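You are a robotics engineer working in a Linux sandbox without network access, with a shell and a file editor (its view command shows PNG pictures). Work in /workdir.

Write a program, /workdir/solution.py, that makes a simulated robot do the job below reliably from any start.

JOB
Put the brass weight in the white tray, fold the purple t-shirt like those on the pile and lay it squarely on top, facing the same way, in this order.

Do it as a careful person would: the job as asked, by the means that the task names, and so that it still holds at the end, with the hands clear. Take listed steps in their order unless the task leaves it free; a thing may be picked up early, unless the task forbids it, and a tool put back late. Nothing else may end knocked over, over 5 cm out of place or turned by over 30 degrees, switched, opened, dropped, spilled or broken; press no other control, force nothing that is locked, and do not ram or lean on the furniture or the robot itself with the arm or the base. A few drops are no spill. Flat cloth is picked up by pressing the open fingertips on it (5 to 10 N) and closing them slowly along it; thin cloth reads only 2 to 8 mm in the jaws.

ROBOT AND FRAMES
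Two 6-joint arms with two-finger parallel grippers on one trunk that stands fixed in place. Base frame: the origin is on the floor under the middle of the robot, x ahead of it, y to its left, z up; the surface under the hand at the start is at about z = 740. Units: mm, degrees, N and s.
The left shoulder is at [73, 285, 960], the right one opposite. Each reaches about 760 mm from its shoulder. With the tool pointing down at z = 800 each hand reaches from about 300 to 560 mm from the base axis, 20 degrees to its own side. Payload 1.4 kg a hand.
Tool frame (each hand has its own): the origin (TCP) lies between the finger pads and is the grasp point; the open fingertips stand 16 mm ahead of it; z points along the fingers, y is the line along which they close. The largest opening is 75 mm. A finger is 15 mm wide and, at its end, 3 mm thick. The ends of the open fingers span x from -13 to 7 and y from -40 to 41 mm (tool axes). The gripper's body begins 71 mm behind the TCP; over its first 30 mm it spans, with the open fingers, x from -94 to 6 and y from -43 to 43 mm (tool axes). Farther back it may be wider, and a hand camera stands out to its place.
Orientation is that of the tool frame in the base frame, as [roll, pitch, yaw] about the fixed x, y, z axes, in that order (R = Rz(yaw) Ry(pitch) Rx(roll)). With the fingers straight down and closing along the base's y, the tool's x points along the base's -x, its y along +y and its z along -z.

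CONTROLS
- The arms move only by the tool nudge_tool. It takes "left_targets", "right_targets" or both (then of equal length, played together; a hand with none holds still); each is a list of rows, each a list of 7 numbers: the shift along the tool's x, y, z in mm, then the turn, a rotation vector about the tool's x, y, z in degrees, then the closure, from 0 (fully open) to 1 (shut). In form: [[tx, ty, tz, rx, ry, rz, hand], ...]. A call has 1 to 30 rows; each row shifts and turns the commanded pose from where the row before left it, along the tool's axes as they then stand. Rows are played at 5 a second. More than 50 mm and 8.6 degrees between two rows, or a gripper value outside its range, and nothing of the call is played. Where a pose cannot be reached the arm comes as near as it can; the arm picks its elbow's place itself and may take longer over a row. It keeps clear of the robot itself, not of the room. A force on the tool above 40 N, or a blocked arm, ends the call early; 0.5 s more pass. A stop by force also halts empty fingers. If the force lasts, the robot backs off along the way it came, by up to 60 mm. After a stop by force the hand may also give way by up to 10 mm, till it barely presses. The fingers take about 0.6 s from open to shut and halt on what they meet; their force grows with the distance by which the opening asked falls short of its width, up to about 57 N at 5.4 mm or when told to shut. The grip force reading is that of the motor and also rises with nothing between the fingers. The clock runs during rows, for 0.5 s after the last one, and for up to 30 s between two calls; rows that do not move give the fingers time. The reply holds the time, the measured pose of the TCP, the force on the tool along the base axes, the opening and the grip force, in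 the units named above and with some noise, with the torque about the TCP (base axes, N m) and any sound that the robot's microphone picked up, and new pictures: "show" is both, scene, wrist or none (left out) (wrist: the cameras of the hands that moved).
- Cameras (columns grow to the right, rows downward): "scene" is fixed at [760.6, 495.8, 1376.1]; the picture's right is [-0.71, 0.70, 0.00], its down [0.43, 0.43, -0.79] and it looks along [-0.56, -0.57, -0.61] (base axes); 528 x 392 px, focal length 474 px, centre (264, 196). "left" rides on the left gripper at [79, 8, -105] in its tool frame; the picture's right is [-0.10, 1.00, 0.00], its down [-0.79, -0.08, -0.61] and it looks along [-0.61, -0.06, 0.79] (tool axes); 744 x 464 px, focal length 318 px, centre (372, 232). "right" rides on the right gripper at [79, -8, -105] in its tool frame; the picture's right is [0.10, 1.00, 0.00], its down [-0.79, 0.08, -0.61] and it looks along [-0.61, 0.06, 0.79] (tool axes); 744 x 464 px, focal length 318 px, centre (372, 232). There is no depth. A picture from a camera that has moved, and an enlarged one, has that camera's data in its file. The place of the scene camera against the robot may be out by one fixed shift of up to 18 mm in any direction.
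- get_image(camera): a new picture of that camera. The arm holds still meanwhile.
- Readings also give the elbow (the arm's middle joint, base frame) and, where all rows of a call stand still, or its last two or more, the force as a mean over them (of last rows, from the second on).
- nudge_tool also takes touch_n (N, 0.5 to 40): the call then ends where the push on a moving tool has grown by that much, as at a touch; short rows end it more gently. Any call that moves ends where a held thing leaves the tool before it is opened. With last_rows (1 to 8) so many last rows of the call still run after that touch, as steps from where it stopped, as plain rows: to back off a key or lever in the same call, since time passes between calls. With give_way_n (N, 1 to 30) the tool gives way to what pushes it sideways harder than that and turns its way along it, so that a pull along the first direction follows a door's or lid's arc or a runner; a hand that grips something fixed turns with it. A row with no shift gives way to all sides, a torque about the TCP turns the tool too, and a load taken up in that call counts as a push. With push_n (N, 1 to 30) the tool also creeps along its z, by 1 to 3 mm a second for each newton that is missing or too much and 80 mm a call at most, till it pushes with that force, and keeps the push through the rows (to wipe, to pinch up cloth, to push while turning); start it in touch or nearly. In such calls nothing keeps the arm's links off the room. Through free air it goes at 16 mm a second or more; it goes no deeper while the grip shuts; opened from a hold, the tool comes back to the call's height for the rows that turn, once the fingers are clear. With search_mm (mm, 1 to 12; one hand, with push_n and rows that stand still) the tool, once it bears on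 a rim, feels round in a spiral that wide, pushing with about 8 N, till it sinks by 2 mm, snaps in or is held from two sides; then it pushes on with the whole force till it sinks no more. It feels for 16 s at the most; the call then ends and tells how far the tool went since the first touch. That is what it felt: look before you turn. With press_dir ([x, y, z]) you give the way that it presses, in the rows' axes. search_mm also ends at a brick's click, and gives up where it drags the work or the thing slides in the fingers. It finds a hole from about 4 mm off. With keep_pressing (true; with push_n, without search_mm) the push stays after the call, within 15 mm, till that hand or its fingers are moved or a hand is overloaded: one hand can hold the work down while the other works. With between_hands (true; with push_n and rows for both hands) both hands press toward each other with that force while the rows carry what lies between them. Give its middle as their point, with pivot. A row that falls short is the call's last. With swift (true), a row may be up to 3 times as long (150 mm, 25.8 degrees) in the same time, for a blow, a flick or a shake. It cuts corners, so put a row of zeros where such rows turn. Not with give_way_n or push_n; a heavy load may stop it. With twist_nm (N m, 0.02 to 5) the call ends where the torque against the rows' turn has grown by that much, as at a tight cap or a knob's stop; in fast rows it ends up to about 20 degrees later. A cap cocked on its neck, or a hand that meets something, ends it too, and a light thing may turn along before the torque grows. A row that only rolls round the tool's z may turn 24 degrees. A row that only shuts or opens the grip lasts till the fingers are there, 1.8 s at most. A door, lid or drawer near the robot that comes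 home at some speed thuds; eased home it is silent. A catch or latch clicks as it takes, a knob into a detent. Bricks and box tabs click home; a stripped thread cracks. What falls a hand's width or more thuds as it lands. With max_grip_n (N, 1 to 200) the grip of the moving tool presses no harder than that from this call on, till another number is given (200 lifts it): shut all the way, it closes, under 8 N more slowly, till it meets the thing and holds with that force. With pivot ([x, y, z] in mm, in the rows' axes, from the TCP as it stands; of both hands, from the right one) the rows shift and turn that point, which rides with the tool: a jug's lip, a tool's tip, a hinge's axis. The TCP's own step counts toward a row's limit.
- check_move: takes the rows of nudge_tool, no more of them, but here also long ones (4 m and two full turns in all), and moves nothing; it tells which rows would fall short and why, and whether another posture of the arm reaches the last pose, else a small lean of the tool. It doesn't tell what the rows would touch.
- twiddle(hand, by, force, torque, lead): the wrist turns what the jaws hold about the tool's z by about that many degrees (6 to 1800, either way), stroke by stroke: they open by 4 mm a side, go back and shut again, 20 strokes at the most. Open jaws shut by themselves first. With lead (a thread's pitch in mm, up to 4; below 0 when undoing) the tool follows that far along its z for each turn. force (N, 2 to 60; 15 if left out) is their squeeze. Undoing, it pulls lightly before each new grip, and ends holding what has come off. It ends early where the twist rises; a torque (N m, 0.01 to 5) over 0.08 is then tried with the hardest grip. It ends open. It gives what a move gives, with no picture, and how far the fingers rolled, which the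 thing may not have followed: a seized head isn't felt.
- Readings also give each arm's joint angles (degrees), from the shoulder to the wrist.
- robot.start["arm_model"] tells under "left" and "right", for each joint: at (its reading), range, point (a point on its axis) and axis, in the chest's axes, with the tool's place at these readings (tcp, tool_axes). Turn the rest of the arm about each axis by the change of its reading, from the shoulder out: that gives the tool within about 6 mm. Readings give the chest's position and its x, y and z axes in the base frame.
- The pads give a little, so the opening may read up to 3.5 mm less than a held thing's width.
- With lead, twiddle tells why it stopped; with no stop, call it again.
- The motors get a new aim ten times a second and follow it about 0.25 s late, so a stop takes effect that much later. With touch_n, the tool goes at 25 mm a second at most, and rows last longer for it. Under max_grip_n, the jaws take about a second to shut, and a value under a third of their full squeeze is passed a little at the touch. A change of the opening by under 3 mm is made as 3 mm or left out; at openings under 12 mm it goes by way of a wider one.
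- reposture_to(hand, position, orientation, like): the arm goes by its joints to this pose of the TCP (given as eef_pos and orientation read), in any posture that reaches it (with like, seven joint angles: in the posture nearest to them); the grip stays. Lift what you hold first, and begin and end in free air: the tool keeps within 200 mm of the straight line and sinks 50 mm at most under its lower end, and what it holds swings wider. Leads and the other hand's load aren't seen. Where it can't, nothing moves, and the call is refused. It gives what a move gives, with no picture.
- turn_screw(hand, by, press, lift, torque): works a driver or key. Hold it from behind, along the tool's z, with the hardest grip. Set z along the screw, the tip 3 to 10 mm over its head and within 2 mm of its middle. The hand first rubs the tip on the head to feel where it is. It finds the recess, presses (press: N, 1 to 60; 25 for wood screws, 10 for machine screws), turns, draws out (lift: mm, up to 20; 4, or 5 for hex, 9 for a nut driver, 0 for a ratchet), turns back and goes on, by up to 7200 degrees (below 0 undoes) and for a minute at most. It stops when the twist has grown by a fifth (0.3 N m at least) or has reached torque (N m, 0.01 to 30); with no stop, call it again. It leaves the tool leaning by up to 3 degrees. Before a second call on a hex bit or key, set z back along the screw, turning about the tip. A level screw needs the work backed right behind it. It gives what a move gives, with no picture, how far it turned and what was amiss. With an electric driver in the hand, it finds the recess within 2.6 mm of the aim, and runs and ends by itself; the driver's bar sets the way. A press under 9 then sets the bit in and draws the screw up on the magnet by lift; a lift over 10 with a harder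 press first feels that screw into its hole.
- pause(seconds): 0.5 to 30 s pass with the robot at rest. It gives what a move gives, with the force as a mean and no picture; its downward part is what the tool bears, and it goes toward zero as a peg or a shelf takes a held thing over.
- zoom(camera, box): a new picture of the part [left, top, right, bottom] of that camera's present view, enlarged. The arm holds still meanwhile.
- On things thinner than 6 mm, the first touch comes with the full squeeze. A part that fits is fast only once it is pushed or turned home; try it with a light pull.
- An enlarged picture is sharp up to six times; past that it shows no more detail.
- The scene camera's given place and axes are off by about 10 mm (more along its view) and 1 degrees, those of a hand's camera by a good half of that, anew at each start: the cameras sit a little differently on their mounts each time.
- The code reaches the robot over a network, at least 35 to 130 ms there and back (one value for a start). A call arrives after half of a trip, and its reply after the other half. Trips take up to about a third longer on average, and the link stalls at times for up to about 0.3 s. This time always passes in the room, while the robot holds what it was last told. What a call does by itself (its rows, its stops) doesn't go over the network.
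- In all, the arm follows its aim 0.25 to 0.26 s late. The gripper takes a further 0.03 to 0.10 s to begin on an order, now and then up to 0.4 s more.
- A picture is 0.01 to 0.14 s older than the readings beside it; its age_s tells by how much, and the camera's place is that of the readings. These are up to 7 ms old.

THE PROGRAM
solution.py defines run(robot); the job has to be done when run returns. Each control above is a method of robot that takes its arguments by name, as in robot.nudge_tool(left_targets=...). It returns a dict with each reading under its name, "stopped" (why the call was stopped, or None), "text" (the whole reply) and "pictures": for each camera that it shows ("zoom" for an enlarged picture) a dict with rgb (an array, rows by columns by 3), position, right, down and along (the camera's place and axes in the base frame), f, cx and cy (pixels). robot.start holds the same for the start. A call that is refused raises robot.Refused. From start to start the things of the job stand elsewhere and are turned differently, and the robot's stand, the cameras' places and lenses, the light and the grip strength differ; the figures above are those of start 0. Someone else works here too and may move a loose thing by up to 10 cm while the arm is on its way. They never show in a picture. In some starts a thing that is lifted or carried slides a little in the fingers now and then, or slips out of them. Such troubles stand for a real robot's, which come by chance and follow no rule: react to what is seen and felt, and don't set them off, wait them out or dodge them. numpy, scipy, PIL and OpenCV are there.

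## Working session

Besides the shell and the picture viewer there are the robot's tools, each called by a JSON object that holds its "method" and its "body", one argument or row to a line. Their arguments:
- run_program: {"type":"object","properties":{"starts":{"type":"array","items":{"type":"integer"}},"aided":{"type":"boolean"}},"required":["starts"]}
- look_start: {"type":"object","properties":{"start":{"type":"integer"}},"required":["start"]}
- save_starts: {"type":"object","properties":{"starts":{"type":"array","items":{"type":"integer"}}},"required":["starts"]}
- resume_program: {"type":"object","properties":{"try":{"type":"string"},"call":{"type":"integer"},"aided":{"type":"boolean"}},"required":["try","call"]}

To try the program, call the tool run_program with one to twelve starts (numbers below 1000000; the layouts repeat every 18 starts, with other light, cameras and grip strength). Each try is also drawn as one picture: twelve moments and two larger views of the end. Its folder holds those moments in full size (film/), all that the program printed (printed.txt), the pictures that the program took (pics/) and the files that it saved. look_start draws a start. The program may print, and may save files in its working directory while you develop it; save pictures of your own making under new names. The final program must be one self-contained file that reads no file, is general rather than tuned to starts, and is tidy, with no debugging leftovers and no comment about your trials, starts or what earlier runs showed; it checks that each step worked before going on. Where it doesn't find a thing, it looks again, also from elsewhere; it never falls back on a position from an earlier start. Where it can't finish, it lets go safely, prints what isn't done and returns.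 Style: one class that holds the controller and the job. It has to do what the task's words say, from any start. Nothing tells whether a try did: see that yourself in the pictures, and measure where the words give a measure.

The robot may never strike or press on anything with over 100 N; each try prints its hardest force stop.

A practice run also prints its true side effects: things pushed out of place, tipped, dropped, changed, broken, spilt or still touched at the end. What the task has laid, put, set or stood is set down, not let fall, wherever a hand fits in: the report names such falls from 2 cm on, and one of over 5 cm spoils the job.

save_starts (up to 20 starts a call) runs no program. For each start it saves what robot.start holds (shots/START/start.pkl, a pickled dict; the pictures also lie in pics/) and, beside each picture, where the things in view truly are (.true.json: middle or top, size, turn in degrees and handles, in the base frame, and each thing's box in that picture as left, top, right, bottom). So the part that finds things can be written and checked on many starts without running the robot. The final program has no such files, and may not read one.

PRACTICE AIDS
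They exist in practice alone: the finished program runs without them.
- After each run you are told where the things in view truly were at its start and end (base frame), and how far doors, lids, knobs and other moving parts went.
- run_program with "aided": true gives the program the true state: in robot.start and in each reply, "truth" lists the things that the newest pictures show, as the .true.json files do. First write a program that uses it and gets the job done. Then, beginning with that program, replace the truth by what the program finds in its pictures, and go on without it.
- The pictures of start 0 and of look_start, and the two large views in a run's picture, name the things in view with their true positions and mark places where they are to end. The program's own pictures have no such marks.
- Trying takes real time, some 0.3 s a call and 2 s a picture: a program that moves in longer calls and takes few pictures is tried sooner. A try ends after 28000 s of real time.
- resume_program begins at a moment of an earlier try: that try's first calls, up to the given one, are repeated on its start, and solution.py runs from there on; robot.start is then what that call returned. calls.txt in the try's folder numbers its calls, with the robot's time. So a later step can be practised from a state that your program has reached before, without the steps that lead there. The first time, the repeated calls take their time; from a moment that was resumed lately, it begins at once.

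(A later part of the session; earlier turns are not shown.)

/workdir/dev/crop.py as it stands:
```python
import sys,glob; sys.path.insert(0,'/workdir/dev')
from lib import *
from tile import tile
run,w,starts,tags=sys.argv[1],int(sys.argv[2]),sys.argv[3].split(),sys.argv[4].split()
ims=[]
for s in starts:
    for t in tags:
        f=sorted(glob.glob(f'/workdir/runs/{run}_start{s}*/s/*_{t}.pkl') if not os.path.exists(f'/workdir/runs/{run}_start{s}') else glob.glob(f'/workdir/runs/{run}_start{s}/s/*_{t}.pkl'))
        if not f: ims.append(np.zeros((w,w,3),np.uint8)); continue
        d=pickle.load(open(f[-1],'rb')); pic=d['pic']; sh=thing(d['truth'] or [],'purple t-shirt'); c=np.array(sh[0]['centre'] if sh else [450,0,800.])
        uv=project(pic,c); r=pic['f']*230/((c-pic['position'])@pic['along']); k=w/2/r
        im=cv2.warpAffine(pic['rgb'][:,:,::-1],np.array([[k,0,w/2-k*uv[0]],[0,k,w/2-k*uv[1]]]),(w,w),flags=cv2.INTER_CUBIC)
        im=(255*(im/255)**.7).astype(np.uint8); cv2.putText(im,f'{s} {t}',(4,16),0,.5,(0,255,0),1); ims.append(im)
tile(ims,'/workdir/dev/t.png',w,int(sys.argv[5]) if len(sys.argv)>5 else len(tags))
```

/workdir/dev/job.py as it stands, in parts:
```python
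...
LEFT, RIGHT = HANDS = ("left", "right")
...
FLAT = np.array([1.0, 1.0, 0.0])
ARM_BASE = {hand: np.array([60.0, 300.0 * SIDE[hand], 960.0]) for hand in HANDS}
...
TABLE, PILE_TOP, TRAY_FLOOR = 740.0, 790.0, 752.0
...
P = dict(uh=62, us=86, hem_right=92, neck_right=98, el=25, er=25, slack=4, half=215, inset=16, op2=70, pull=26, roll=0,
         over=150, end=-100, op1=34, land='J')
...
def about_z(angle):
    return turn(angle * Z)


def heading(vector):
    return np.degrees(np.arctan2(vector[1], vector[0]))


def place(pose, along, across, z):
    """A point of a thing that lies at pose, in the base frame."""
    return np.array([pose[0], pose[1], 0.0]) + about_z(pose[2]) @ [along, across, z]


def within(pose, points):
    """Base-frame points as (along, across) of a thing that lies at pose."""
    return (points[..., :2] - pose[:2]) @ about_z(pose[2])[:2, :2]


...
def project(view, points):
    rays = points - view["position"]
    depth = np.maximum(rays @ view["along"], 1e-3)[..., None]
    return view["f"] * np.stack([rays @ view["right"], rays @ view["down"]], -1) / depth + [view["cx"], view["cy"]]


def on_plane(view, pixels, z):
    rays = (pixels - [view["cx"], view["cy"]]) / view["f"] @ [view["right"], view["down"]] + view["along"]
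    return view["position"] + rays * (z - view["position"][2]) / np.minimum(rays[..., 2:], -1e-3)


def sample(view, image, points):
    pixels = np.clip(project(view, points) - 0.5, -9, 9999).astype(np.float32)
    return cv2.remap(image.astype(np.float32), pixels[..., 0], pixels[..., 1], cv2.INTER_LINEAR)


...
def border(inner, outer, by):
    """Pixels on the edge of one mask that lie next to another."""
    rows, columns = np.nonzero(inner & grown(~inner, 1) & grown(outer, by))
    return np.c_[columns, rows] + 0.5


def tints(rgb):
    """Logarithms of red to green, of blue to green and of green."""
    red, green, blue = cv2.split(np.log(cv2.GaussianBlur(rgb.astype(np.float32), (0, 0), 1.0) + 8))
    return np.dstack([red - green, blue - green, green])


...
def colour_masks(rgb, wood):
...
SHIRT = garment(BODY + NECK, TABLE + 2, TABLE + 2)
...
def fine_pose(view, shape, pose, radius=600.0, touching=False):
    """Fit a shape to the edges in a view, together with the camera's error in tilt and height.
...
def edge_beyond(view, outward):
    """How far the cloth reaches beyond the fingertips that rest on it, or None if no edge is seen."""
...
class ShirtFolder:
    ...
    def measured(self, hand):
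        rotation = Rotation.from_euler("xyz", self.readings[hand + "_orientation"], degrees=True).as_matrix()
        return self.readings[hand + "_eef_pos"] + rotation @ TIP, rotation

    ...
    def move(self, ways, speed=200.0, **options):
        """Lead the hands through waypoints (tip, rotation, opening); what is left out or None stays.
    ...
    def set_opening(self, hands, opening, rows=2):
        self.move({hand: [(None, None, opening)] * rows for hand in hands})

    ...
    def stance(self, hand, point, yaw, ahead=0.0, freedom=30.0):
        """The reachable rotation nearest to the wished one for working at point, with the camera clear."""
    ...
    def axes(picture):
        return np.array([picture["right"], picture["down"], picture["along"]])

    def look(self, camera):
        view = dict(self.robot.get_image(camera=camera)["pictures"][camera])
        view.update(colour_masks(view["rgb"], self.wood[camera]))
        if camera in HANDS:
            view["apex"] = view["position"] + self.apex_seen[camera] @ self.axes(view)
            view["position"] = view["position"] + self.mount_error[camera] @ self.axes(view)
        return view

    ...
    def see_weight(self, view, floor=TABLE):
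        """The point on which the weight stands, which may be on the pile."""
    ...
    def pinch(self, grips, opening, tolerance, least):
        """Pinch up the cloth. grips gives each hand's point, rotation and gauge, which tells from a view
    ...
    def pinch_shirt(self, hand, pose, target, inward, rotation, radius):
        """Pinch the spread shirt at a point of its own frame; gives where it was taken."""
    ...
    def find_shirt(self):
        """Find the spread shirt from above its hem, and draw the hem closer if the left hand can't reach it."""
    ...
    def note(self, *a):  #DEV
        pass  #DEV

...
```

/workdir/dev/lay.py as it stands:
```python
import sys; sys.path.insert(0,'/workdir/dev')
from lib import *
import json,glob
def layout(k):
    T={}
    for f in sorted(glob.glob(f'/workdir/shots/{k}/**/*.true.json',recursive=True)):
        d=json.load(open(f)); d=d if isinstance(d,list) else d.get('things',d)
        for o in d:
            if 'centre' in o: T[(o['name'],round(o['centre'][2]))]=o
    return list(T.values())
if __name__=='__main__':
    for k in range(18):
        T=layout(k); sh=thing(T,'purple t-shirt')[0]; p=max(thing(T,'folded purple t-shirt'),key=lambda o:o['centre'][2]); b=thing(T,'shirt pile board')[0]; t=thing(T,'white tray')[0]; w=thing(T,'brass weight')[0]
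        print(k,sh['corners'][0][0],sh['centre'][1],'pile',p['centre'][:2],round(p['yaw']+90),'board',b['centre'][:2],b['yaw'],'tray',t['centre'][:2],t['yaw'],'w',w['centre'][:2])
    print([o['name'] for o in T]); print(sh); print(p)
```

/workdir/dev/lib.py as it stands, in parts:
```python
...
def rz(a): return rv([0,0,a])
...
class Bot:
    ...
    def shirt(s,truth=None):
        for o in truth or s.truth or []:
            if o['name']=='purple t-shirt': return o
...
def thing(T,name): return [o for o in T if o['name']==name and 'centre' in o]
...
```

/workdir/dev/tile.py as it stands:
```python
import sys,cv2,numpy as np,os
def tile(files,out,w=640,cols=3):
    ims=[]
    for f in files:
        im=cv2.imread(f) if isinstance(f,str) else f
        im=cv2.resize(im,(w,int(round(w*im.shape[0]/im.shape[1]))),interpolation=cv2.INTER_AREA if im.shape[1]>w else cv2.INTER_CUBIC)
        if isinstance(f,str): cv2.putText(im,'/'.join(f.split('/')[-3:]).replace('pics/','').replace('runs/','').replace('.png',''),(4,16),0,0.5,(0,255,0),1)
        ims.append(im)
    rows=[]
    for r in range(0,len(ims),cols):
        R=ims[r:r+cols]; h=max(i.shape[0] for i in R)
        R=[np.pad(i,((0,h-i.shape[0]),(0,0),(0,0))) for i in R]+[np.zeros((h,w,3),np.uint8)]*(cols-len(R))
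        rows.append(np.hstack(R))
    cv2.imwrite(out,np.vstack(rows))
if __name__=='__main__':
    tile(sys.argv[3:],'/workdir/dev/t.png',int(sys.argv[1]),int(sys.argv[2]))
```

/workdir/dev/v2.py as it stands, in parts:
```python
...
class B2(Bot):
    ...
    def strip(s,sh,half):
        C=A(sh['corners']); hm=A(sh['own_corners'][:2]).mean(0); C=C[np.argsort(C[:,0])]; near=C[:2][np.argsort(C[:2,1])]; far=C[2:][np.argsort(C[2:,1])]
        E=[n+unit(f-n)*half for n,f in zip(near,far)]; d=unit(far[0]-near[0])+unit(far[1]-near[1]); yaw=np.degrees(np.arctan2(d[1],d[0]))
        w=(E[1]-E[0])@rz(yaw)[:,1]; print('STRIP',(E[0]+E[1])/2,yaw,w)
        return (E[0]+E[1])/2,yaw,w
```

View /workdir/dev/t.png

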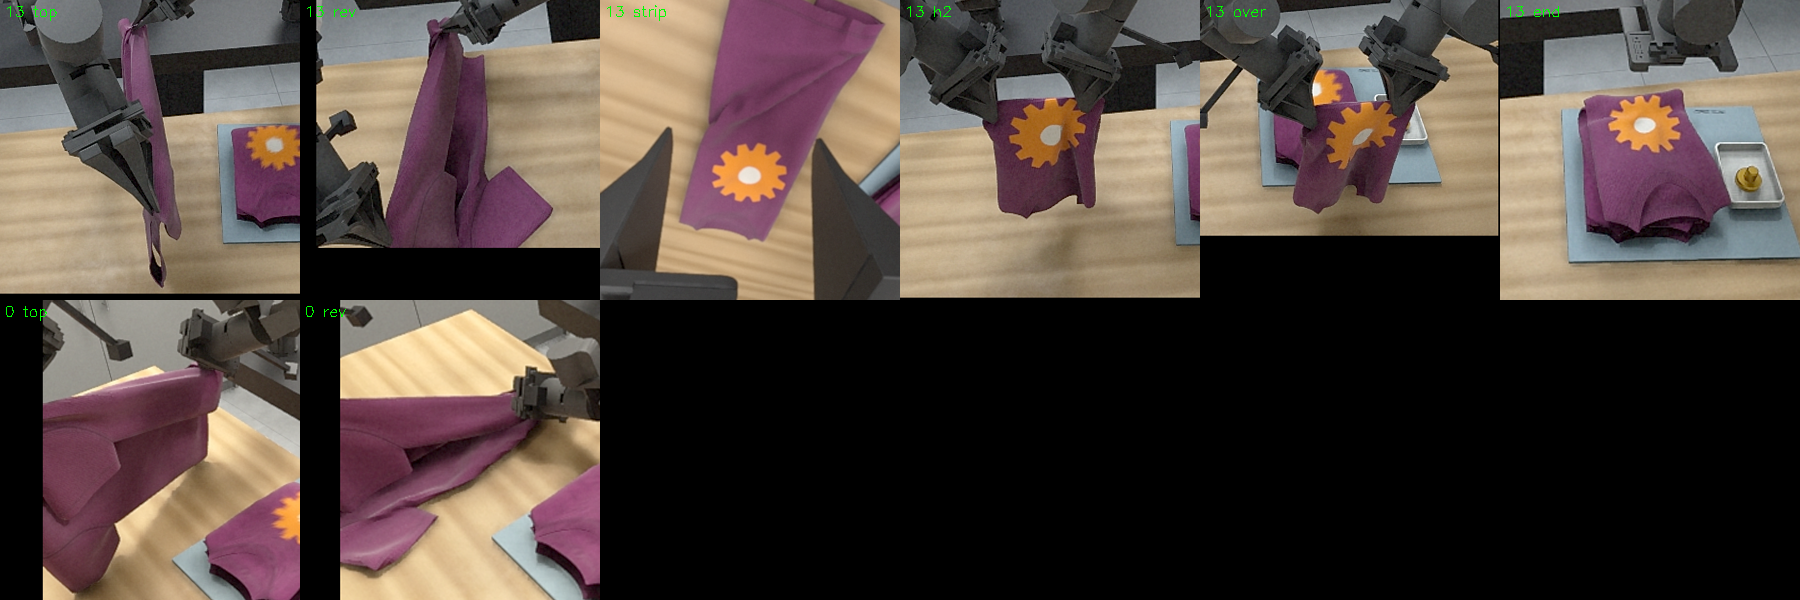

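```bash
cd /workdir; sed -n 20,40p runs/015_start0/log.txt | cut -c1-200; cat > dev/wv.py <<'E'
import sys,glob; sys.path.insert(0,'/workdir/dev')
from job import *
import pickle
from tile import tile
from lib import thing
np.set_printoptions(precision=1,suppress=True,linewidth=200,legacy='1.25')
def load(f):
    d=pickle.load(open(f,'rb')); v=dict(d['pic']); c=d['cam']; v.update(colour_masks(v['rgb'],d['wood'][c])); ax=ShirtFolder.axes(v)
    if c in HANDS: v['apex']=v['position']+d['apex'][c]@ax; v['position']=v['position']+d['mount'][c]@ax
    return v,d
def get(run,s,n): return load(glob.glob(f'/workdir/runs/{run}_start{s}/s/{int(n):03d}_*.pkl')[0])
if __name__=='__main__':
    ims=[]
    for a in sys.argv[3:]:
        run,s,ns=a.split(':')
        for n in ns.split(','):
            v,d=get(run,s,n); im=v['rgb'][:,:,::-1].copy()
            for p in border(v['cloth'],v['ground'],5).astype(int)[::3]: im[p[1],p[0]]=(0,255,0)
            if 'apex' in v: cv2.circle(im,project(v,v['apex']).astype(int).tolist(),4,(0,0,255),-1)
            cv2.putText(im,f'{s}:{n} {d["mount"].get(d["cam"])}',(4,20),0,.7,(0,255,0),2); ims.append(im)
    tile(ims,'/workdir/dev/t.png',int(sys.argv[1]),int(sys.argv[2]))
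E
python dev/wv.py 480 4 015:13:8,9,14,19,23,29,30,31,35 015:0:12,13,14
```

```text
set_weight_down t=17 n=2 gap=462 | l [391 237 804] d=[-1 -1  2] tilt=13 F=[-1  0  0] w=17.1 g=57
set_weight_down t=18 n=4 gap=465 | l [392 237 770] d=[-1 -1  6] tilt=13 F=[ 0 -1  5] w=17.1 g=57
set_weight_down t=20 n=2 gap=469 | l [392 237 770] d=[-1 -2  6] tilt=13 F=[0 0 0] w=38.2 g=0
rise         t=22 n=4 gap=455 | l [389 239 874] d=[-4  0 -6] tilt=12 F=[ 1 -1 -1] w=38.2 g=0
  look 11 left
  look 12 right
find_shirt   t=26 n=16 gap=99 | l [ 260 -235  855] d=[ 1 -2  5] tilt=24 F=[-3 10 -2] w=14.1 g=0
  look 13 left
pinch        t=28 n=4 gap=92 | l [ 276 -302  779] d=[ 2 -3 11] tilt=39 F=[-1 -1  2] w=34.0 g=0
press        t=30 n=7 gap=94 | l [ 276 -304  751] d=[ 4 -7 20] tilt=40 F=[-3  7  4] w=34.0 g=0
  look 14 left
NOTE gauge left [ 29.5 -83.5] (array([ 249.3, -220.6,   -1.1,    9.6,    0.5,    0. ]), 114, 0)
pinch        t=32 n=6 gap=95 | l [ 277 -307  752] d=[  5 -10  21] tilt=41 F=[-2  3  3] w=2.5 g=57
take_fold_line t=35 n=8 gap=94 | l [ 245 -149  823] d=[ 0  1 -7] tilt=49 F=[ 2 -4 -2] w=2.5 g=57 | r [ 445 -383  931] d=[-5 -3  1] tilt=9 F=[-4  0 -2] w=14.2 g=0
  look 15 right
take_fold_line t=37 n=6 gap=92 | r [ 543 -212  833] d=[1 0 3] tilt=6 F=[-9 -2 -2] w=14.2 g=0
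  look 16 right
pinch        t=38 n=4 gap=107 | r [ 587 -259  776] d=[2 3 8] tilt=14 F=[4 1 2] w=34.2 g=0
press        t=40 n=7 gap=105 | r [ 587 -261  748] d=[ 4  4 17] tilt=14 F=[2 1 6] w=34.0 g=0
  look 17 right
NOTE gauge right [417.6  92.2] (array([ 157.5, -260. ,  -12.5,    3.1,    6. ,    0.1]), 275, 0)
```

View /workdir/dev/t.png

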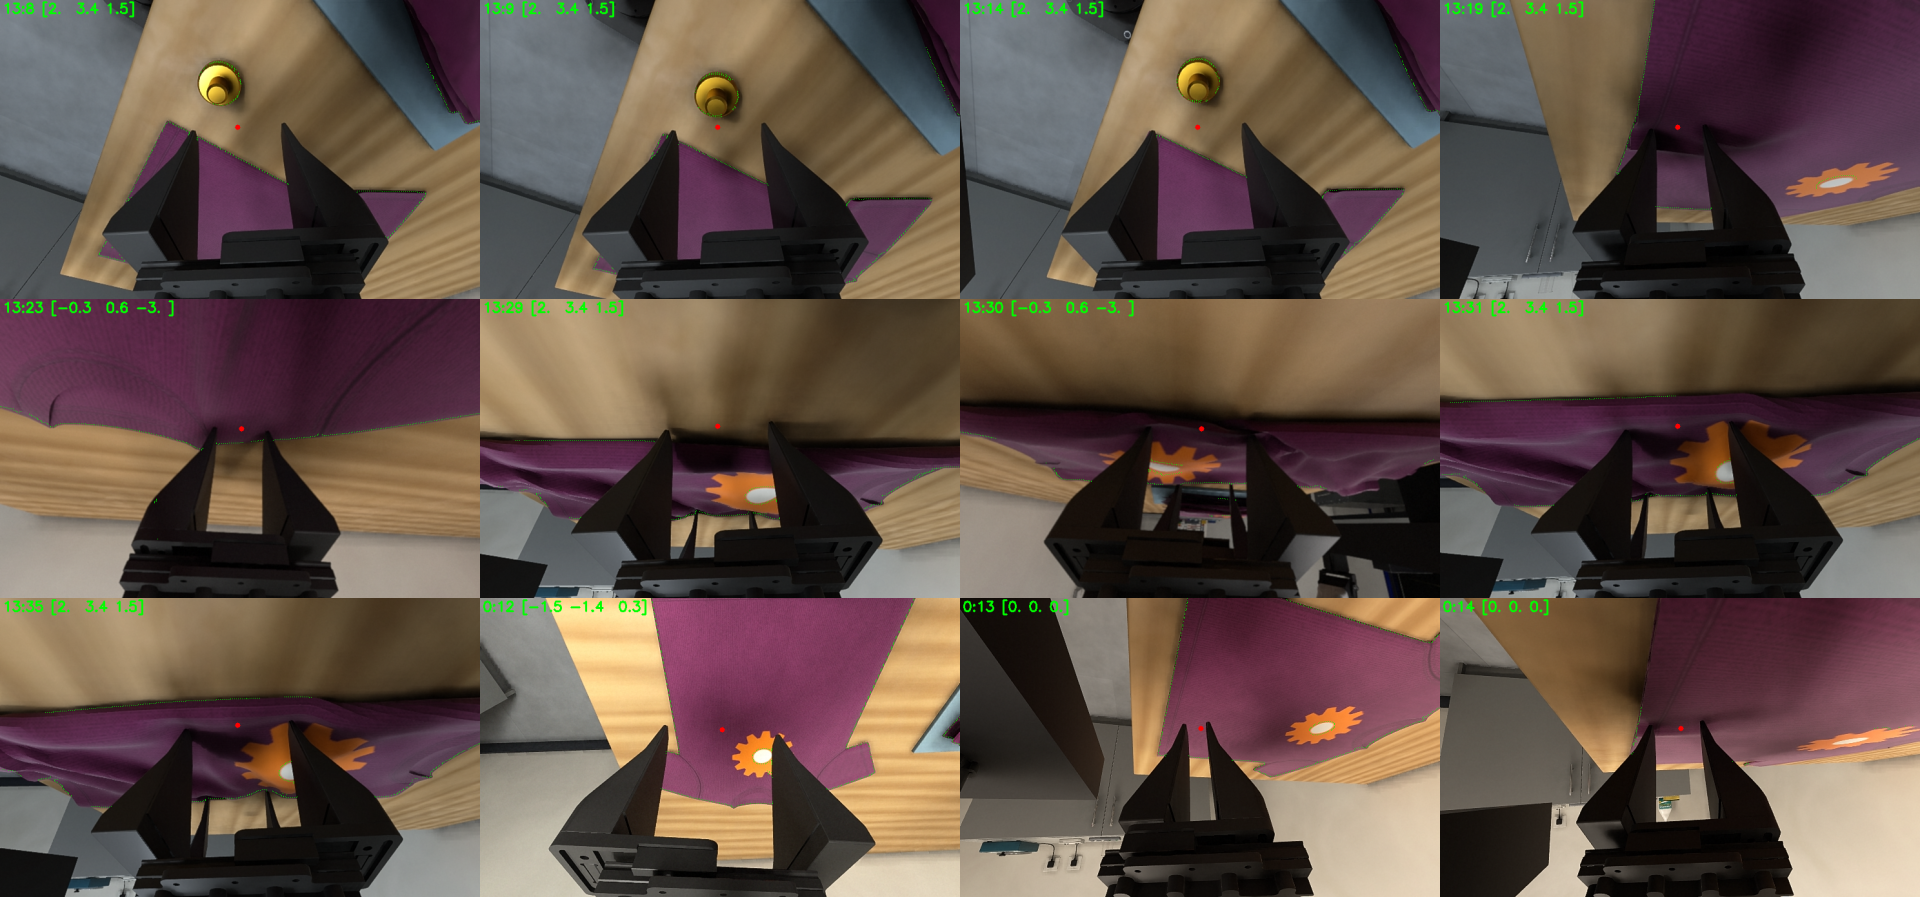

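```bash
cd /workdir; cat > dev/t5.py <<'E'
import sys; sys.path.insert(0,'/workdir/dev')
from wv import *
ims=[]
for s in (0,13):
  for a,b in((1,3),(2,4)):
    v,d=get('015',s,a); w,_=get('015',s,b)
    change = tints(w["rgb"]) - tints(v["rgb"])
    change = change[..., 2] + np.maximum(change[..., :2].max(-1), 0); change -= np.median(change)
    ims+=[v['rgb'][130:300,220:520,::-1],np.dstack([np.clip(change*200,0,255).astype(np.uint8)]*3)[130:300,220:520]]
tile(ims,'dev/t.png',400,4)
E
python dev/t5.py
```

```text
(no output)
```

View /workdir/dev/t.png

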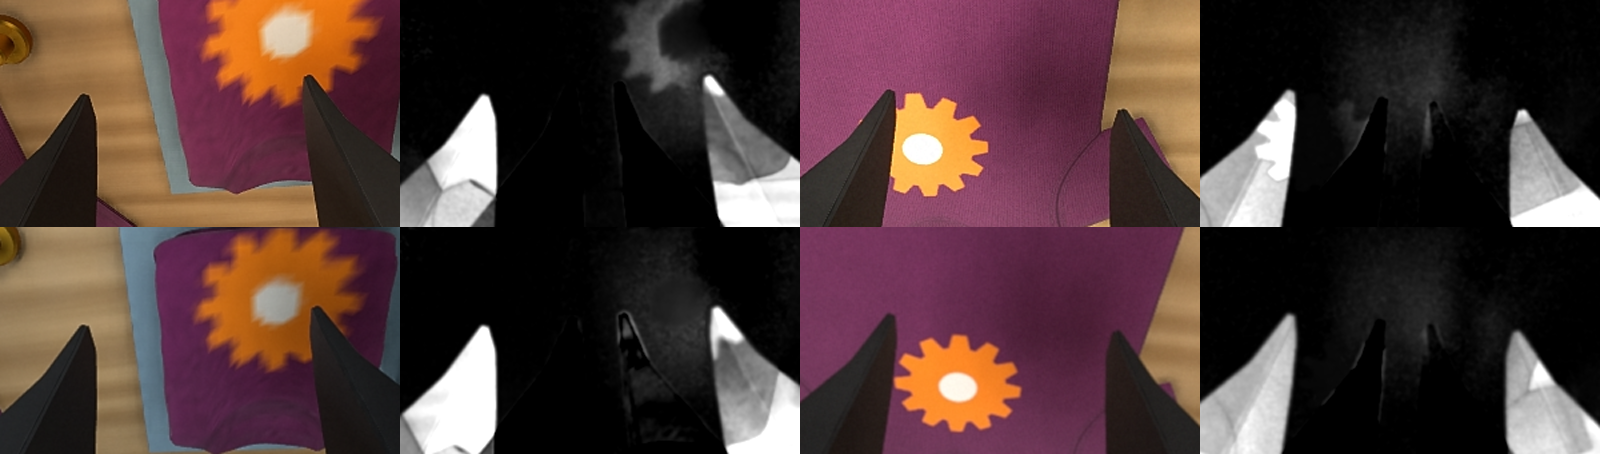

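```bash
cd /workdir; cat > dev/ed.py <<'E'
class Ed:
    def __init__(s,f='/workdir/dev/job.py'): s.f=f; s.s=open(f).read()
    def r(s,a,b):
        assert s.s.count(a)==1,(s.s.count(a),a); s.s=s.s.replace(a,b)
    def between(s,a,b,new):
        assert s.s.count(a)==1,(s.s.count(a),a); i=s.s.index(a); j=s.s.index(b,i); s.s=s.s[:i]+new+s.s[j:]
    def save(s): open(s.f,'w').write(s.s); compile(s.s,s.f,'exec')
E
python - <<'E'
import sys; sys.path.insert(0,'dev')
from ed import Ed
e=Ed()
e.r("            change -= np.median(change)\n","            change = (change - np.median(change)) * ~(view[\"cloth\"] | view[\"ground\"] | view[\"white\"])\n")
e.between("def edge_beyond(","class ShirtFolder",'''def edge_beyond(view, outward):
    """How far the cloth reaches beyond the fingertips that rest on it, or None if no edge is seen."""
    steps = np.arange(65, -45, -0.5)
    points = view["apex"] + steps[:, None, None] * outward + np.linspace(-50, 50, 41)[:, None] * np.cross(Z, outward)
    ground = np.cumsum(sample(view, 1.0 * view["ground"] - view["cloth"], points).mean(1) + 0.1)
    edge = ground.argmax()
    return steps[edge] if ground[edge] - ground[-1] > 5 and ground[edge] - 0.1 * edge > 3 else None


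def print_beyond(view, ahead):
    """How far ahead of the fingertips the print begins, or None if it isn't seen."""
    points = on_plane(view, border(view["orange"], view["purple"], 3), view["apex"][2] + 6) - view["apex"]
    points = points[np.linalg.norm(points, axis=1) < 150]
    return np.percentile(points @ ahead, 2) if len(points) > 100 else None


''')
e.between("        lag = (self.aim[hand][0] - self.measured(hand)[0]) * FLAT\n        if not self.move({hand: [(spot + lag + 55","        self.set_opening([hand], 0)",'''        lag = (self.aim[hand][0] - self.measured(hand)[0]) * FLAT
        if not self.move({hand: [(spot + lag + 55 * Z,), (spot + lag + 12 * Z,)]}, speed=80):
            return False
        for _ in range(3):
            view = self.look(hand)
            seen = self.see_weight(view, view["apex"][2] - 12)
            if seen is None or np.linalg.norm(shift := (seen - view["apex"]) * FLAT) > 30:
                return False
            self.note('weight', shift)  #DEV
            if np.linalg.norm(shift) < 5 or not self.move({hand: [(self.aim[hand][0] + shift,)]}, speed=50):
                break
''')
e.r('''        for attempt in range(4):
            unsure = dict(points)
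''','''        for hand, (_, _, gauge) in grips.items():
            view = self.look(hand)
            points[hand] += gauge(dict(view, apex=view["apex"] * FLAT + (TABLE + 4) * Z), 0)
        for attempt in range(4):
            unsure = dict(points)
''')
e.r("        points = {hand: 2 * grip[0] - self.measured(hand)[0] for hand, grip in grips.items()}\n","        points = {hand: grip[0].copy() for hand, grip in grips.items()}\n")
e.between("    def pinch_shirt(","    def find_shirt(",'''    def pinch_hem(self, shirt, yaw):
        """Pinch the hem with the left hand; gives the point of the shirt that is held."""
        outward = about_z(shirt[2]) @ -X
        inset = 10 + 16 * abs(np.sin(np.radians(yaw - shirt[2])))
        taken = np.array([inset, P['uh']])

        def gauge(view, attempt):
            seen = edge_beyond(view, outward)
            self.note('hem', seen)  #DEV
            if seen is None:
                return np.zeros(3)
            taken[0] = seen
            return (seen - inset - 4 * attempt) * outward

        point = place(shirt, *taken, TABLE)
        self.pinch({LEFT: (point, self.stance(LEFT, point, yaw), gauge)}, P['op1'], 7, 2.8)
        return taken

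    def pinch_shoulder(self, shirt, yaw):
        """Pinch the shoulder with the right hand; gives the point of the shirt that is held."""
        taken = np.array([412.0, P['us']])

        def gauge(view, attempt):
            seen, _ = fine_pose(view, SHIRT, shirt, 150, touching=True)
            if seen is None:
                return np.zeros(3)
            taken[:] = within(seen, view["apex"])
            self.note('shoulder', taken, view["fit"])  #DEV
            return (place(seen, 412 - 4 * attempt, P['us'], 0) - view["apex"]) * FLAT

        point = place(shirt, *taken, TABLE)
        self.pinch({RIGHT: (point, self.stance(RIGHT, point, yaw, freedom=10), gauge)}, P['op1'], 5, 2.8)
        return taken

''')
e.between("        yaw = heading(place(shirt, 25, P['uh'], 0) - ARM_BASE[LEFT])","\n        # Drawing the hem in",'''        point = place(shirt, 25, P['uh'], TABLE)
        yaw = heading(point - ARM_BASE[LEFT])
        hem = self.pinch_hem(shirt, yaw)
''')
e.r("        target = (412, P['us'])\n        point = place(drawn, *target, TABLE)\n","        point = place(drawn, 412, P['us'], TABLE)\n")
e.between("        rotation = self.stance(RIGHT, place(drawn, *target","        return {LEFT: (hem","        shoulder = self.pinch_shoulder(drawn, right_yaw)\n")
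e.between("                seen, _ = fine_pose(view, shape, strip, 260","            return gauge",'''                ahead = about_z(strip[2]) @ X
                gap, inset = print_beyond(view, ahead), edge_beyond(view, outward)
                along = 0 if gap is None else gap + P['half'] - 220
                across = 0 if inset is None else inset - P['inset'] - 2 * attempt
                self.note('half', 'L' if outward[1] > 0 else 'R', gap and round(gap, 1), inset)  #DEV
                return along * ahead + across * outward
''')
e.r("PILE_TOP + 110)","PILE_TOP + 60)")
e.save()
E
cat > dev/ev.py <<'E'
import sys,glob,re; sys.path.insert(0,'/workdir/dev')
from lay import *
np.set_printoptions(legacy='1.25')
A=np.array; S=lambda a:str(np.round(a).astype(int).tolist()).replace(' ','')
def quad(C):
    C=A(C,float); C=C[np.argsort(C[:,0])]; return np.r_[C[:2][np.argsort(-C[:2,1])],C[2:][np.argsort(-C[2:,1])]]  # nearL nearR farL farR
for run in sys.argv[1].split(','):
  for d in sorted(glob.glob(f'/workdir/runs/{run}_start*'),key=lambda d:int(d.split('start')[-1])):
    k=int(d.split('start')[-1]); txt=open(d+'/log.txt').read(); print(run,k,f'L{k%18}',txt.split('\n')[0][:100], 'EXC '+txt.strip().split('\n')[-1] if 'EXC' in txt else '',re.findall('ENDED.{50}',txt) or '','thud'*('thud' in txt))
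    pile=max(thing(layout(k%18),'folded purple t-shirt'),key=lambda o:o['centre'][2])
    fs=glob.glob(d+'/s/*_end.pkl')
    if fs: pile=max(thing(pickle.load(open(fs[-1],'rb'))['truth'] or [],'folded purple t-shirt')+[pile],key=lambda o:o['centre'][2]+3*(o is not pile))
    get=lambda tag:[eval(m) for m in re.findall(r'LOOK %s (\{.*\})'%tag,txt)]
    for s in get('strip'):
        Q=quad(s['corners']); dd=Q[2]+Q[3]-Q[0]-Q[1]; yaw=np.degrees(np.arctan2(dd[1],dd[0])); f=lambda p:((A(p)-s['neck'])@rz(yaw))[...,:2]
        print(f"   strip yaw {yaw:.1f} len {-f(Q)[:2,0].mean():.0f} hem {S(f(Q)[:2,1])} sh {S(f(Q)[2:,1])} own {S(f(s['own_corners'])[:,1])} top {s['top_z']}",'us',re.findall(r'NOTE shoulder (\[.*?\])',txt)[-1:])
    for s in get('end'):
        f=lambda p:((A(p)-pile['centre'])@rz(pile['yaw']+90))[...,:2]; Q=quad(f(s['corners']))
        print(f"   END near {S(Q[:2])} far {S(Q[2:])} neck {S(f(s['neck']))} own {S(f(s['own_corners']))} top {s['top_z']}")
    h=re.findall(r'NOTE half (\w) (\S+) (\S+)',txt); print('   half',*[c+':'+' '.join(a+'/'+b for x,a,b in h if x==c) for c in 'LR'],'w',*[' '.join(re.findall(r'w=(\S+)',l))+';' for l in re.findall(r'\npinch .*g=[1-9].*',txt)])
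E
python dev/ev.py 015
```

```text
015 0 L0 {} EXC RuntimeError: the shirt slipped while its sides were folded ['ENDED stopped in row 12 (left hand): the arm was blocke'] 
   half L: R: w 2.5; 3.2;
015 13 L13 {}   
   strip yaw 3.9 len 417 hem [84,-94] sh [80,-91] own [1,-59,59,-76] top 768 us []
   END near [[-118,80],[-110,-78]] far [[76,122],[103,-60]] neck [94,28] own [[73,33],[59,-28],[37,7],[63,-26]] top 827
   half L: R: w 3.2; 2.8; 6.0 6.4;
```

{"method": "run_program", "body": {
  "starts": [0,1,3,4,5,7,12,13],
  "aided": true
}}

```text
start 0: the program ran to its end; ended at 112 s after 78 calls; force stops 0; side effects: none; picture: runs/016_start0/film.png
truly, at the start (base frame, mm): brass weight middle [332.0, -154.0, 757.0], turned 71.0 degrees; white tray top [392.0, 241.0, 752.0], turned 90.0 degrees; purple t-shirt middle [479.0, -355.0, 742.0], its own corners (two of the hem, then the upper outer ends) [[248.0, -188.0, 742.0], [248.0, -521.0, 742.0], [594.0, -607.0, 743.0], [594.0, -103.0, 743.0]], the middle of its top edge [682.0, -355.0, 742.0], 100% lying open; folded purple t-shirt middle [388.0, 68.0, 779.0], turned -88.0 degrees; folded purple t-shirt middle [398.0, 73.0, 758.0], turned -91.0 degrees; shirt pile board middle [384.0, 123.0, 744.0], turned -90.0 degrees; white tray middle [392.0, 241.0, 759.0], turned -90.0 degrees
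truly, at the end (base frame, mm): brass weight middle [390.0, 244.0, 769.0], turned 116.0 degrees; white tray top [392.0, 241.0, 752.0], turned 90.0 degrees; purple t-shirt middle [372.0, 78.0, 800.0], its own corners (two of the hem, then the upper outer ends) [[462.0, 159.0, 794.0], [453.0, 12.0, 808.0], [414.0, 83.0, 796.0], [454.0, 58.0, 800.0]], the middle of its top edge [487.0, 81.0, 791.0], 31% lying open; folded purple t-shirt middle [388.0, 69.0, 779.0], turned -89.0 degrees; folded purple t-shirt middle [398.0, 73.0, 758.0], turned -91.0 degrees; shirt pile board middle [384.0, 123.0, 744.0], turned -90.0 degrees; white tray middle [392.0, 241.0, 759.0], turned -90.0 degrees

start 1: the program ran to its end; ended at 110 s after 76 calls; force stops 0; side effects: none; picture: runs/016_start1/film.png
truly, at the start (base frame, mm): brass weight middle [311.0, -43.0, 757.0], turned 118.0 degrees; white tray top [374.0, 333.0, 752.0], turned 102.0 degrees; purple t-shirt middle [429.0, -255.0, 742.0], its own corners (two of the hem, then the upper outer ends) [[198.0, -88.0, 742.0], [198.0, -421.0, 742.0], [544.0, -507.0, 743.0], [544.0, -3.0, 743.0]], the middle of its top edge [632.0, -255.0, 742.0], 100% lying open; folded purple t-shirt middle [403.0, 163.0, 779.0], turned -77.0 degrees; folded purple t-shirt middle [414.0, 176.0, 758.0], turned -80.0 degrees; shirt pile board middle [389.0, 216.0, 744.0], turned -78.0 degrees; white tray middle [374.0, 333.0, 759.0], turned -78.0 degrees
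truly, at the end (base frame, mm): brass weight middle [374.0, 335.0, 769.0], turned 177.0 degrees; white tray top [374.0, 333.0, 752.0], turned 102.0 degrees; purple t-shirt middle [391.0, 176.0, 800.0], its own corners (two of the hem, then the upper outer ends) [[458.0, 244.0, 800.0], [478.0, 108.0, 800.0], [455.0, 146.0, 799.0], [481.0, 195.0, 791.0]], the middle of its top edge [512.0, 202.0, 790.0], 34% lying open; folded purple t-shirt middle [403.0, 163.0, 779.0], turned -77.0 degrees; folded purple t-shirt middle [414.0, 176.0, 758.0], turned -80.0 degrees; shirt pile board middle [389.0, 216.0, 744.0], turned -78.0 degrees; white tray middle [374.0, 333.0, 759.0], turned -78.0 degrees

start 3: the program ran to its end; ended at 179 s after 159 calls; force stops 0; side effects: none; picture: runs/016_start3/film.png
truly, at the start (base frame, mm): brass weight middle [297.0, -169.0, 757.0], turned 67.0 degrees; white tray top [501.0, 200.0, 752.0], turned 93.0 degrees; purple t-shirt middle [530.0, -405.0, 742.0], its own corners (two of the hem, then the upper outer ends) [[298.0, -238.0, 742.0], [298.0, -571.0, 742.0], [644.0, -657.0, 743.0], [644.0, -152.0, 743.0]], the middle of its top edge [732.0, -405.0, 742.0], 100% lying open; folded purple t-shirt middle [505.0, 27.0, 779.0], turned -86.0 degrees; folded purple t-shirt middle [517.0, 34.0, 758.0], turned -88.0 degrees; shirt pile board middle [499.0, 82.0, 744.0], turned -87.0 degrees; white tray middle [501.0, 200.0, 759.0], turned -87.0 degrees
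truly, at the end (base frame, mm): brass weight middle [508.0, 203.0, 769.0], turned 67.0 degrees; white tray top [501.0, 200.0, 752.0], turned 93.0 degrees; purple t-shirt middle [495.0, 31.0, 800.0], its own corners (two of the hem, then the upper outer ends) [[579.0, 67.0, 794.0], [590.0, -17.0, 801.0], [537.0, 12.0, 798.0], [600.0, 44.0, 791.0]], the middle of its top edge [607.0, 26.0, 791.0], 31% lying open; folded purple t-shirt middle [505.0, 27.0, 779.0], turned -86.0 degrees; folded purple t-shirt middle [517.0, 34.0, 758.0], turned -88.0 degrees; shirt pile board middle [499.0, 82.0, 744.0], turned -87.0 degrees; white tray middle [501.0, 200.0, 759.0], turned -87.0 degrees

start 4: the program ran to its end; ended at 130 s after 100 calls; force stops 0; side effects: none; picture: runs/016_start4/film.png
truly, at the start (base frame, mm): brass weight middle [471.0, -148.0, 757.0], turned 90.0 degrees; white tray top [526.0, 241.0, 752.0], turned 83.0 degrees; purple t-shirt middle [579.0, -355.0, 742.0], its own corners (two of the hem, then the upper outer ends) [[348.0, -188.0, 742.0], [348.0, -521.0, 742.0], [694.0, -607.0, 743.0], [694.0, -103.0, 743.0]], the middle of its top edge [782.0, -355.0, 742.0], 100% lying open; folded purple t-shirt middle [499.0, 71.0, 779.0], turned -96.0 degrees; folded purple t-shirt middle [509.0, 68.0, 758.0], turned -99.0 degrees; shirt pile board middle [503.0, 125.0, 744.0], turned -97.0 degrees; white tray middle [526.0, 241.0, 759.0], turned -97.0 degrees
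truly, at the end (base frame, mm): brass weight middle [528.0, 245.0, 769.0], turned 101.0 degrees; white tray top [526.0, 241.0, 752.0], turned 83.0 degrees; purple t-shirt middle [468.0, 114.0, 799.0], its own corners (two of the hem, then the upper outer ends) [[543.0, 199.0, 774.0], [578.0, 81.0, 797.0], [503.0, 167.0, 796.0], [542.0, 102.0, 798.0]], the middle of its top edge [580.0, 135.0, 791.0], 29% lying open; folded purple t-shirt middle [498.0, 75.0, 779.0], turned -96.0 degrees; folded purple t-shirt middle [509.0, 69.0, 758.0], turned -98.0 degrees; shirt pile board middle [503.0, 125.0, 744.0], turned -97.0 degrees; white tray middle [526.0, 241.0, 759.0], turned -97.0 degrees

start 5: the program ran to its end; ended at 119 s after 85 calls; force stops 0; side effects: demo tee is still touched; picture: runs/016_start5/film.png
truly, at the start (base frame, mm): brass weight middle [386.0, -4.0, 757.0], turned 71.0 degrees; white tray top [494.0, 400.0, 752.0], turned 86.0 degrees; purple t-shirt middle [579.0, -205.0, 742.0], its own corners (two of the hem, then the upper outer ends) [[348.0, -38.0, 742.0], [348.0, -371.0, 742.0], [694.0, -457.0, 743.0], [694.0, 48.0, 743.0]], the middle of its top edge [782.0, -205.0, 742.0], 100% lying open; folded purple t-shirt middle [476.0, 228.0, 779.0], turned -93.0 degrees; folded purple t-shirt middle [486.0, 228.0, 758.0], turned -96.0 degrees; shirt pile board middle [477.0, 283.0, 744.0], turned -94.0 degrees; white tray middle [494.0, 400.0, 759.0], turned -94.0 degrees
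truly, at the end (base frame, mm): brass weight middle [494.0, 403.0, 769.0], turned 134.0 degrees; white tray top [494.0, 400.0, 752.0], turned 86.0 degrees; purple t-shirt middle [510.0, -189.0, 752.0], its own corners (two of the hem, then the upper outer ends) [[280.0, -156.0, 741.0], [342.0, -275.0, 742.0], [602.0, -153.0, 741.0], [456.0, -137.0, 745.0]], the middle of its top edge [691.0, -180.0, 742.0], 34% lying open; folded purple t-shirt middle [476.0, 228.0, 779.0], turned -93.0 degrees; folded purple t-shirt middle [486.0, 228.0, 758.0], turned -96.0 degrees; shirt pile board middle [477.0, 283.0, 744.0], turned -94.0 degrees

start 7: the program ran to its end; ended at 117 s after 86 calls; force stops 0; side effects: none; picture: runs/016_start7/film.png
truly, at the start (base frame, mm): brass weight middle [277.0, -24.0, 757.0], turned 107.0 degrees; white tray top [347.0, 320.0, 752.0], turned 90.0 degrees; purple t-shirt middle [429.0, -255.0, 742.0], its own corners (two of the hem, then the upper outer ends) [[198.0, -88.0, 742.0], [198.0, -421.0, 742.0], [544.0, -507.0, 743.0], [544.0, -3.0, 743.0]], the middle of its top edge [632.0, -255.0, 742.0], 100% lying open; folded purple t-shirt middle [344.0, 147.0, 779.0], turned -88.0 degrees; folded purple t-shirt middle [354.0, 152.0, 758.0], turned -91.0 degrees; shirt pile board middle [340.0, 202.0, 744.0], turned -90.0 degrees; white tray middle [347.0, 320.0, 759.0], turned -90.0 degrees
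truly, at the end (base frame, mm): brass weight middle [339.0, 322.0, 769.0], turned 170.0 degrees; white tray top [347.0, 320.0, 752.0], turned 90.0 degrees; purple t-shirt middle [340.0, 167.0, 800.0], its own corners (two of the hem, then the upper outer ends) [[426.0, 212.0, 795.0], [403.0, 62.0, 800.0], [391.0, 145.0, 797.0], [441.0, 180.0, 792.0]], the middle of its top edge [454.0, 175.0, 791.0], 30% lying open; folded purple t-shirt middle [344.0, 147.0, 779.0], turned -88.0 degrees; folded purple t-shirt middle [354.0, 152.0, 758.0], turned -91.0 degrees; shirt pile board middle [340.0, 202.0, 744.0], turned -90.0 degrees; white tray middle [347.0, 320.0, 759.0], turned -90.0 degrees

start 12: the program ran to its end; ended at 106 s after 75 calls; force stops 0; side effects: none; picture: runs/016_start12/film.png
truly, at the start (base frame, mm): brass weight middle [353.0, -55.0, 757.0], turned 84.0 degrees; white tray top [479.0, 350.0, 752.0], turned 102.0 degrees; purple t-shirt middle [529.0, -255.0, 742.0], its own corners (two of the hem, then the upper outer ends) [[298.0, -88.0, 742.0], [298.0, -421.0, 742.0], [644.0, -507.0, 743.0], [644.0, -3.0, 743.0]], the middle of its top edge [732.0, -255.0, 742.0], 100% lying open; folded purple t-shirt middle [509.0, 180.0, 779.0], turned -77.0 degrees; folded purple t-shirt middle [519.0, 192.0, 758.0], turned -80.0 degrees; shirt pile board middle [495.0, 233.0, 744.0], turned -78.0 degrees; white tray middle [479.0, 350.0, 759.0], turned -78.0 degrees
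truly, at the end (base frame, mm): brass weight middle [485.0, 346.0, 769.0], turned 139.0 degrees; white tray top [479.0, 350.0, 752.0], turned 102.0 degrees; purple t-shirt middle [501.0, 194.0, 800.0], its own corners (two of the hem, then the upper outer ends) [[563.0, 254.0, 802.0], [604.0, 159.0, 802.0], [577.0, 197.0, 796.0], [595.0, 190.0, 795.0]], the middle of its top edge [611.0, 233.0, 791.0], 32% lying open; folded purple t-shirt middle [509.0, 180.0, 779.0], turned -77.0 degrees; folded purple t-shirt middle [519.0, 192.0, 758.0], turned -80.0 degrees; shirt pile board middle [495.0, 233.0, 744.0], turned -78.0 degrees; white tray middle [479.0, 350.0, 759.0], turned -78.0 degrees

start 13: the program ran to its end; ended at 114 s after 84 calls; force stops 0; side effects: none; picture: runs/016_start13/film.png
truly, at the start (base frame, mm): brass weight middle [324.0, -23.0, 757.0], turned 72.0 degrees; white tray top [469.0, 348.0, 752.0], turned 84.0 degrees; purple t-shirt middle [529.0, -255.0, 742.0], its own corners (two of the hem, then the upper outer ends) [[298.0, -88.0, 742.0], [298.0, -421.0, 742.0], [644.0, -507.0, 743.0], [644.0, -3.0, 743.0]], the middle of its top edge [732.0, -255.0, 742.0], 100% lying open; folded purple t-shirt middle [445.0, 177.0, 779.0], turned -95.0 degrees; folded purple t-shirt middle [455.0, 175.0, 758.0], turned -98.0 degrees; shirt pile board middle [448.0, 231.0, 744.0], turned -96.0 degrees; white tray middle [469.0, 348.0, 759.0], turned -96.0 degrees
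truly, at the end (base frame, mm): brass weight middle [480.0, 347.0, 769.0], turned 130.0 degrees; white tray top [469.0, 348.0, 752.0], turned 84.0 degrees; purple t-shirt middle [432.0, 196.0, 802.0], its own corners (two of the hem, then the upper outer ends) [[507.0, 222.0, 794.0], [500.0, 139.0, 799.0], [475.0, 172.0, 794.0], [520.0, 180.0, 791.0]], the middle of its top edge [543.0, 195.0, 791.0], 29% lying open; folded purple t-shirt middle [445.0, 177.0, 779.0], turned -95.0 degrees; folded purple t-shirt middle [455.0, 175.0, 758.0], turned -98.0 degrees; shirt pile board middle [448.0, 231.0, 744.0], turned -96.0 degrees; white tray middle [469.0, 348.0, 759.0], turned -96.0 degrees
```

```bash
cd /workdir; python dev/ev.py 016; python dev/crop.py 016 230 "0 1 3 4 5 7 12 13" "scene_strip over end check_pile" 8
```

```text
016 0 L0 {}   
   strip yaw 4.0 len 424 hem [79,-104] sh [76,-102] own [5,-62,33,-82] top 762 us ['[403.9 102.4]']
   END near [[-107,100],[-113,-91]] far [[83,118],[91,-90]] neck [99,10] own [[76,89],[64,-58],[26,14],[66,-12]] top 825
   half L:-14.1/None 7.4/None R:-18.8/19.0 2.2/19.5 4.9/18.5 w 2.7; 2.7; 6.1 7.2;
016 1 L1 {}   
   strip yaw 6.6 len 425 hem [114,-76] sh [92,-54] own [33,-55,45,-56] top 770 us ['[410.   87.3]']
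   END near [[-101,113],[-109,-82]] far [[96,125],[77,-101]] neck [115,13] own [[72,67],[61,-70],[47,-28],[83,14]] top 826
   half L:-22.4/28.0 1.8/24.0 9.6/20.0 7.7/20.0 7.8/16.0 R:-27.4/3.5 None/13.0 w 3.6; 3.1; 5.0 4.2;
016 3 L3 {}   
   strip yaw 1.9 len 418 hem [76,-100] sh [85,-110] own [-9,-64,15,-79] top 762 us ['[410.1  86.2]']
   END near [[-111,84],[-106,-100]] far [[92,120],[75,-114]] neck [102,-8] own [[77,35],[82,-50],[31,-17],[96,10]] top 825
   half L:-83.4/None None/-3.5 69.3/20.5 16.9/None 3.4/None R:-11.0/19.0 None/18.5 w 2.3; 2.6; 7.6 7.3;
016 4 L4 {}   
   strip yaw 2.8 len 417 hem [95,-92] sh [83,-81] own [14,-54,71,-48] top 769 us ['[413.4  83.9]']
   END near [[-154,74],[-91,-80]] far [[22,160],[97,-20]] neck [75,68] own [[32,128],[79,14],[-5,92],[41,31]] top 824
   half L:-22.8/None -68.1/None R:-23.4/11.5 -5.1/22.0 6.0/24.0 7.2/23.5 3.5/18.0 w 2.6; 3.3; 4.6 5.3;
016 5 L5 {} EXC RuntimeError: the cloth could not be pinched up  
   strip yaw -3.2 len 384 hem [103,-97] sh [44,-38] own [32,-86,23,59] top 784 us ['[363.4 -32.8]']
   half L:-12.8/20.5 None/31.0 -2.3/26.5 None/16.5 None/-1.0 None/18.0 None/18.0 None/16.5 None/21.0 R:None/10.0 None/31.5 None/28.5 None/25.5 None/24.0 w 2.6; 2.6; 0.0 5.7; 0.0; 0.0; 0.0;
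016 7 L7 {}   
   strip yaw 7.1 len 413 hem [94,-109] sh [75,-90] own [15,-90,44,-78] top 771 us ['[414.1  85.1]']
   END near [[-105,98],[-98,-85]] far [[83,142],[97,-75]] neck [111,24] own [[84,62],[56,-87],[47,-4],[98,30]] top 826
   half L:-29.4/27.0 -1.2/29.0 8.7/21.5 10.4/22.5 14.8/13.5 R:-23.2/4.0 -4.5/16.0 0.2/17.0 6.1/18.5 w 3.0; 3.2; 6.5 4.3;
016 12 L12 {}   
   strip yaw 3.1 len 416 hem [78,-98] sh [79,-99] own [-8,-61,42,-92] top 769 us ['[413.6  82.4]']
   END near [[-104,98],[-108,-66]] far [[93,123],[87,-106]] neck [111,29] own [[69,60],[88,-42],[70,1],[86,-10]] top 823
   half L:-27.8/-28.0 9.9/29.5 12.5/26.0 9.1/23.5 8.2/23.0 R:-15.5/26.0 None/25.0 None/16.0 w 3.2; 2.9; 5.2 5.2;
016 13 L13 {}   
   strip yaw 1.3 len 414 hem [82,-95] sh [77,-90] own [0,-48,51,-64] top 769 us ['[414.6  82.5]']
   END near [[-123,91],[-100,-85]] far [[74,129],[90,-74]] neck [96,26] own [[58,50],[58,-33],[30,-2],[74,10]] top 828
   half L:-21.6/-39.0 18.3/29.0 10.5/26.0 8.0/24.5 8.5/24.0 R:-14.9/37.5 6.0/21.0 13.8/17.0 9.9/14.5 7.2/10.5 w 2.4; 2.8; 8.0 6.4;
```

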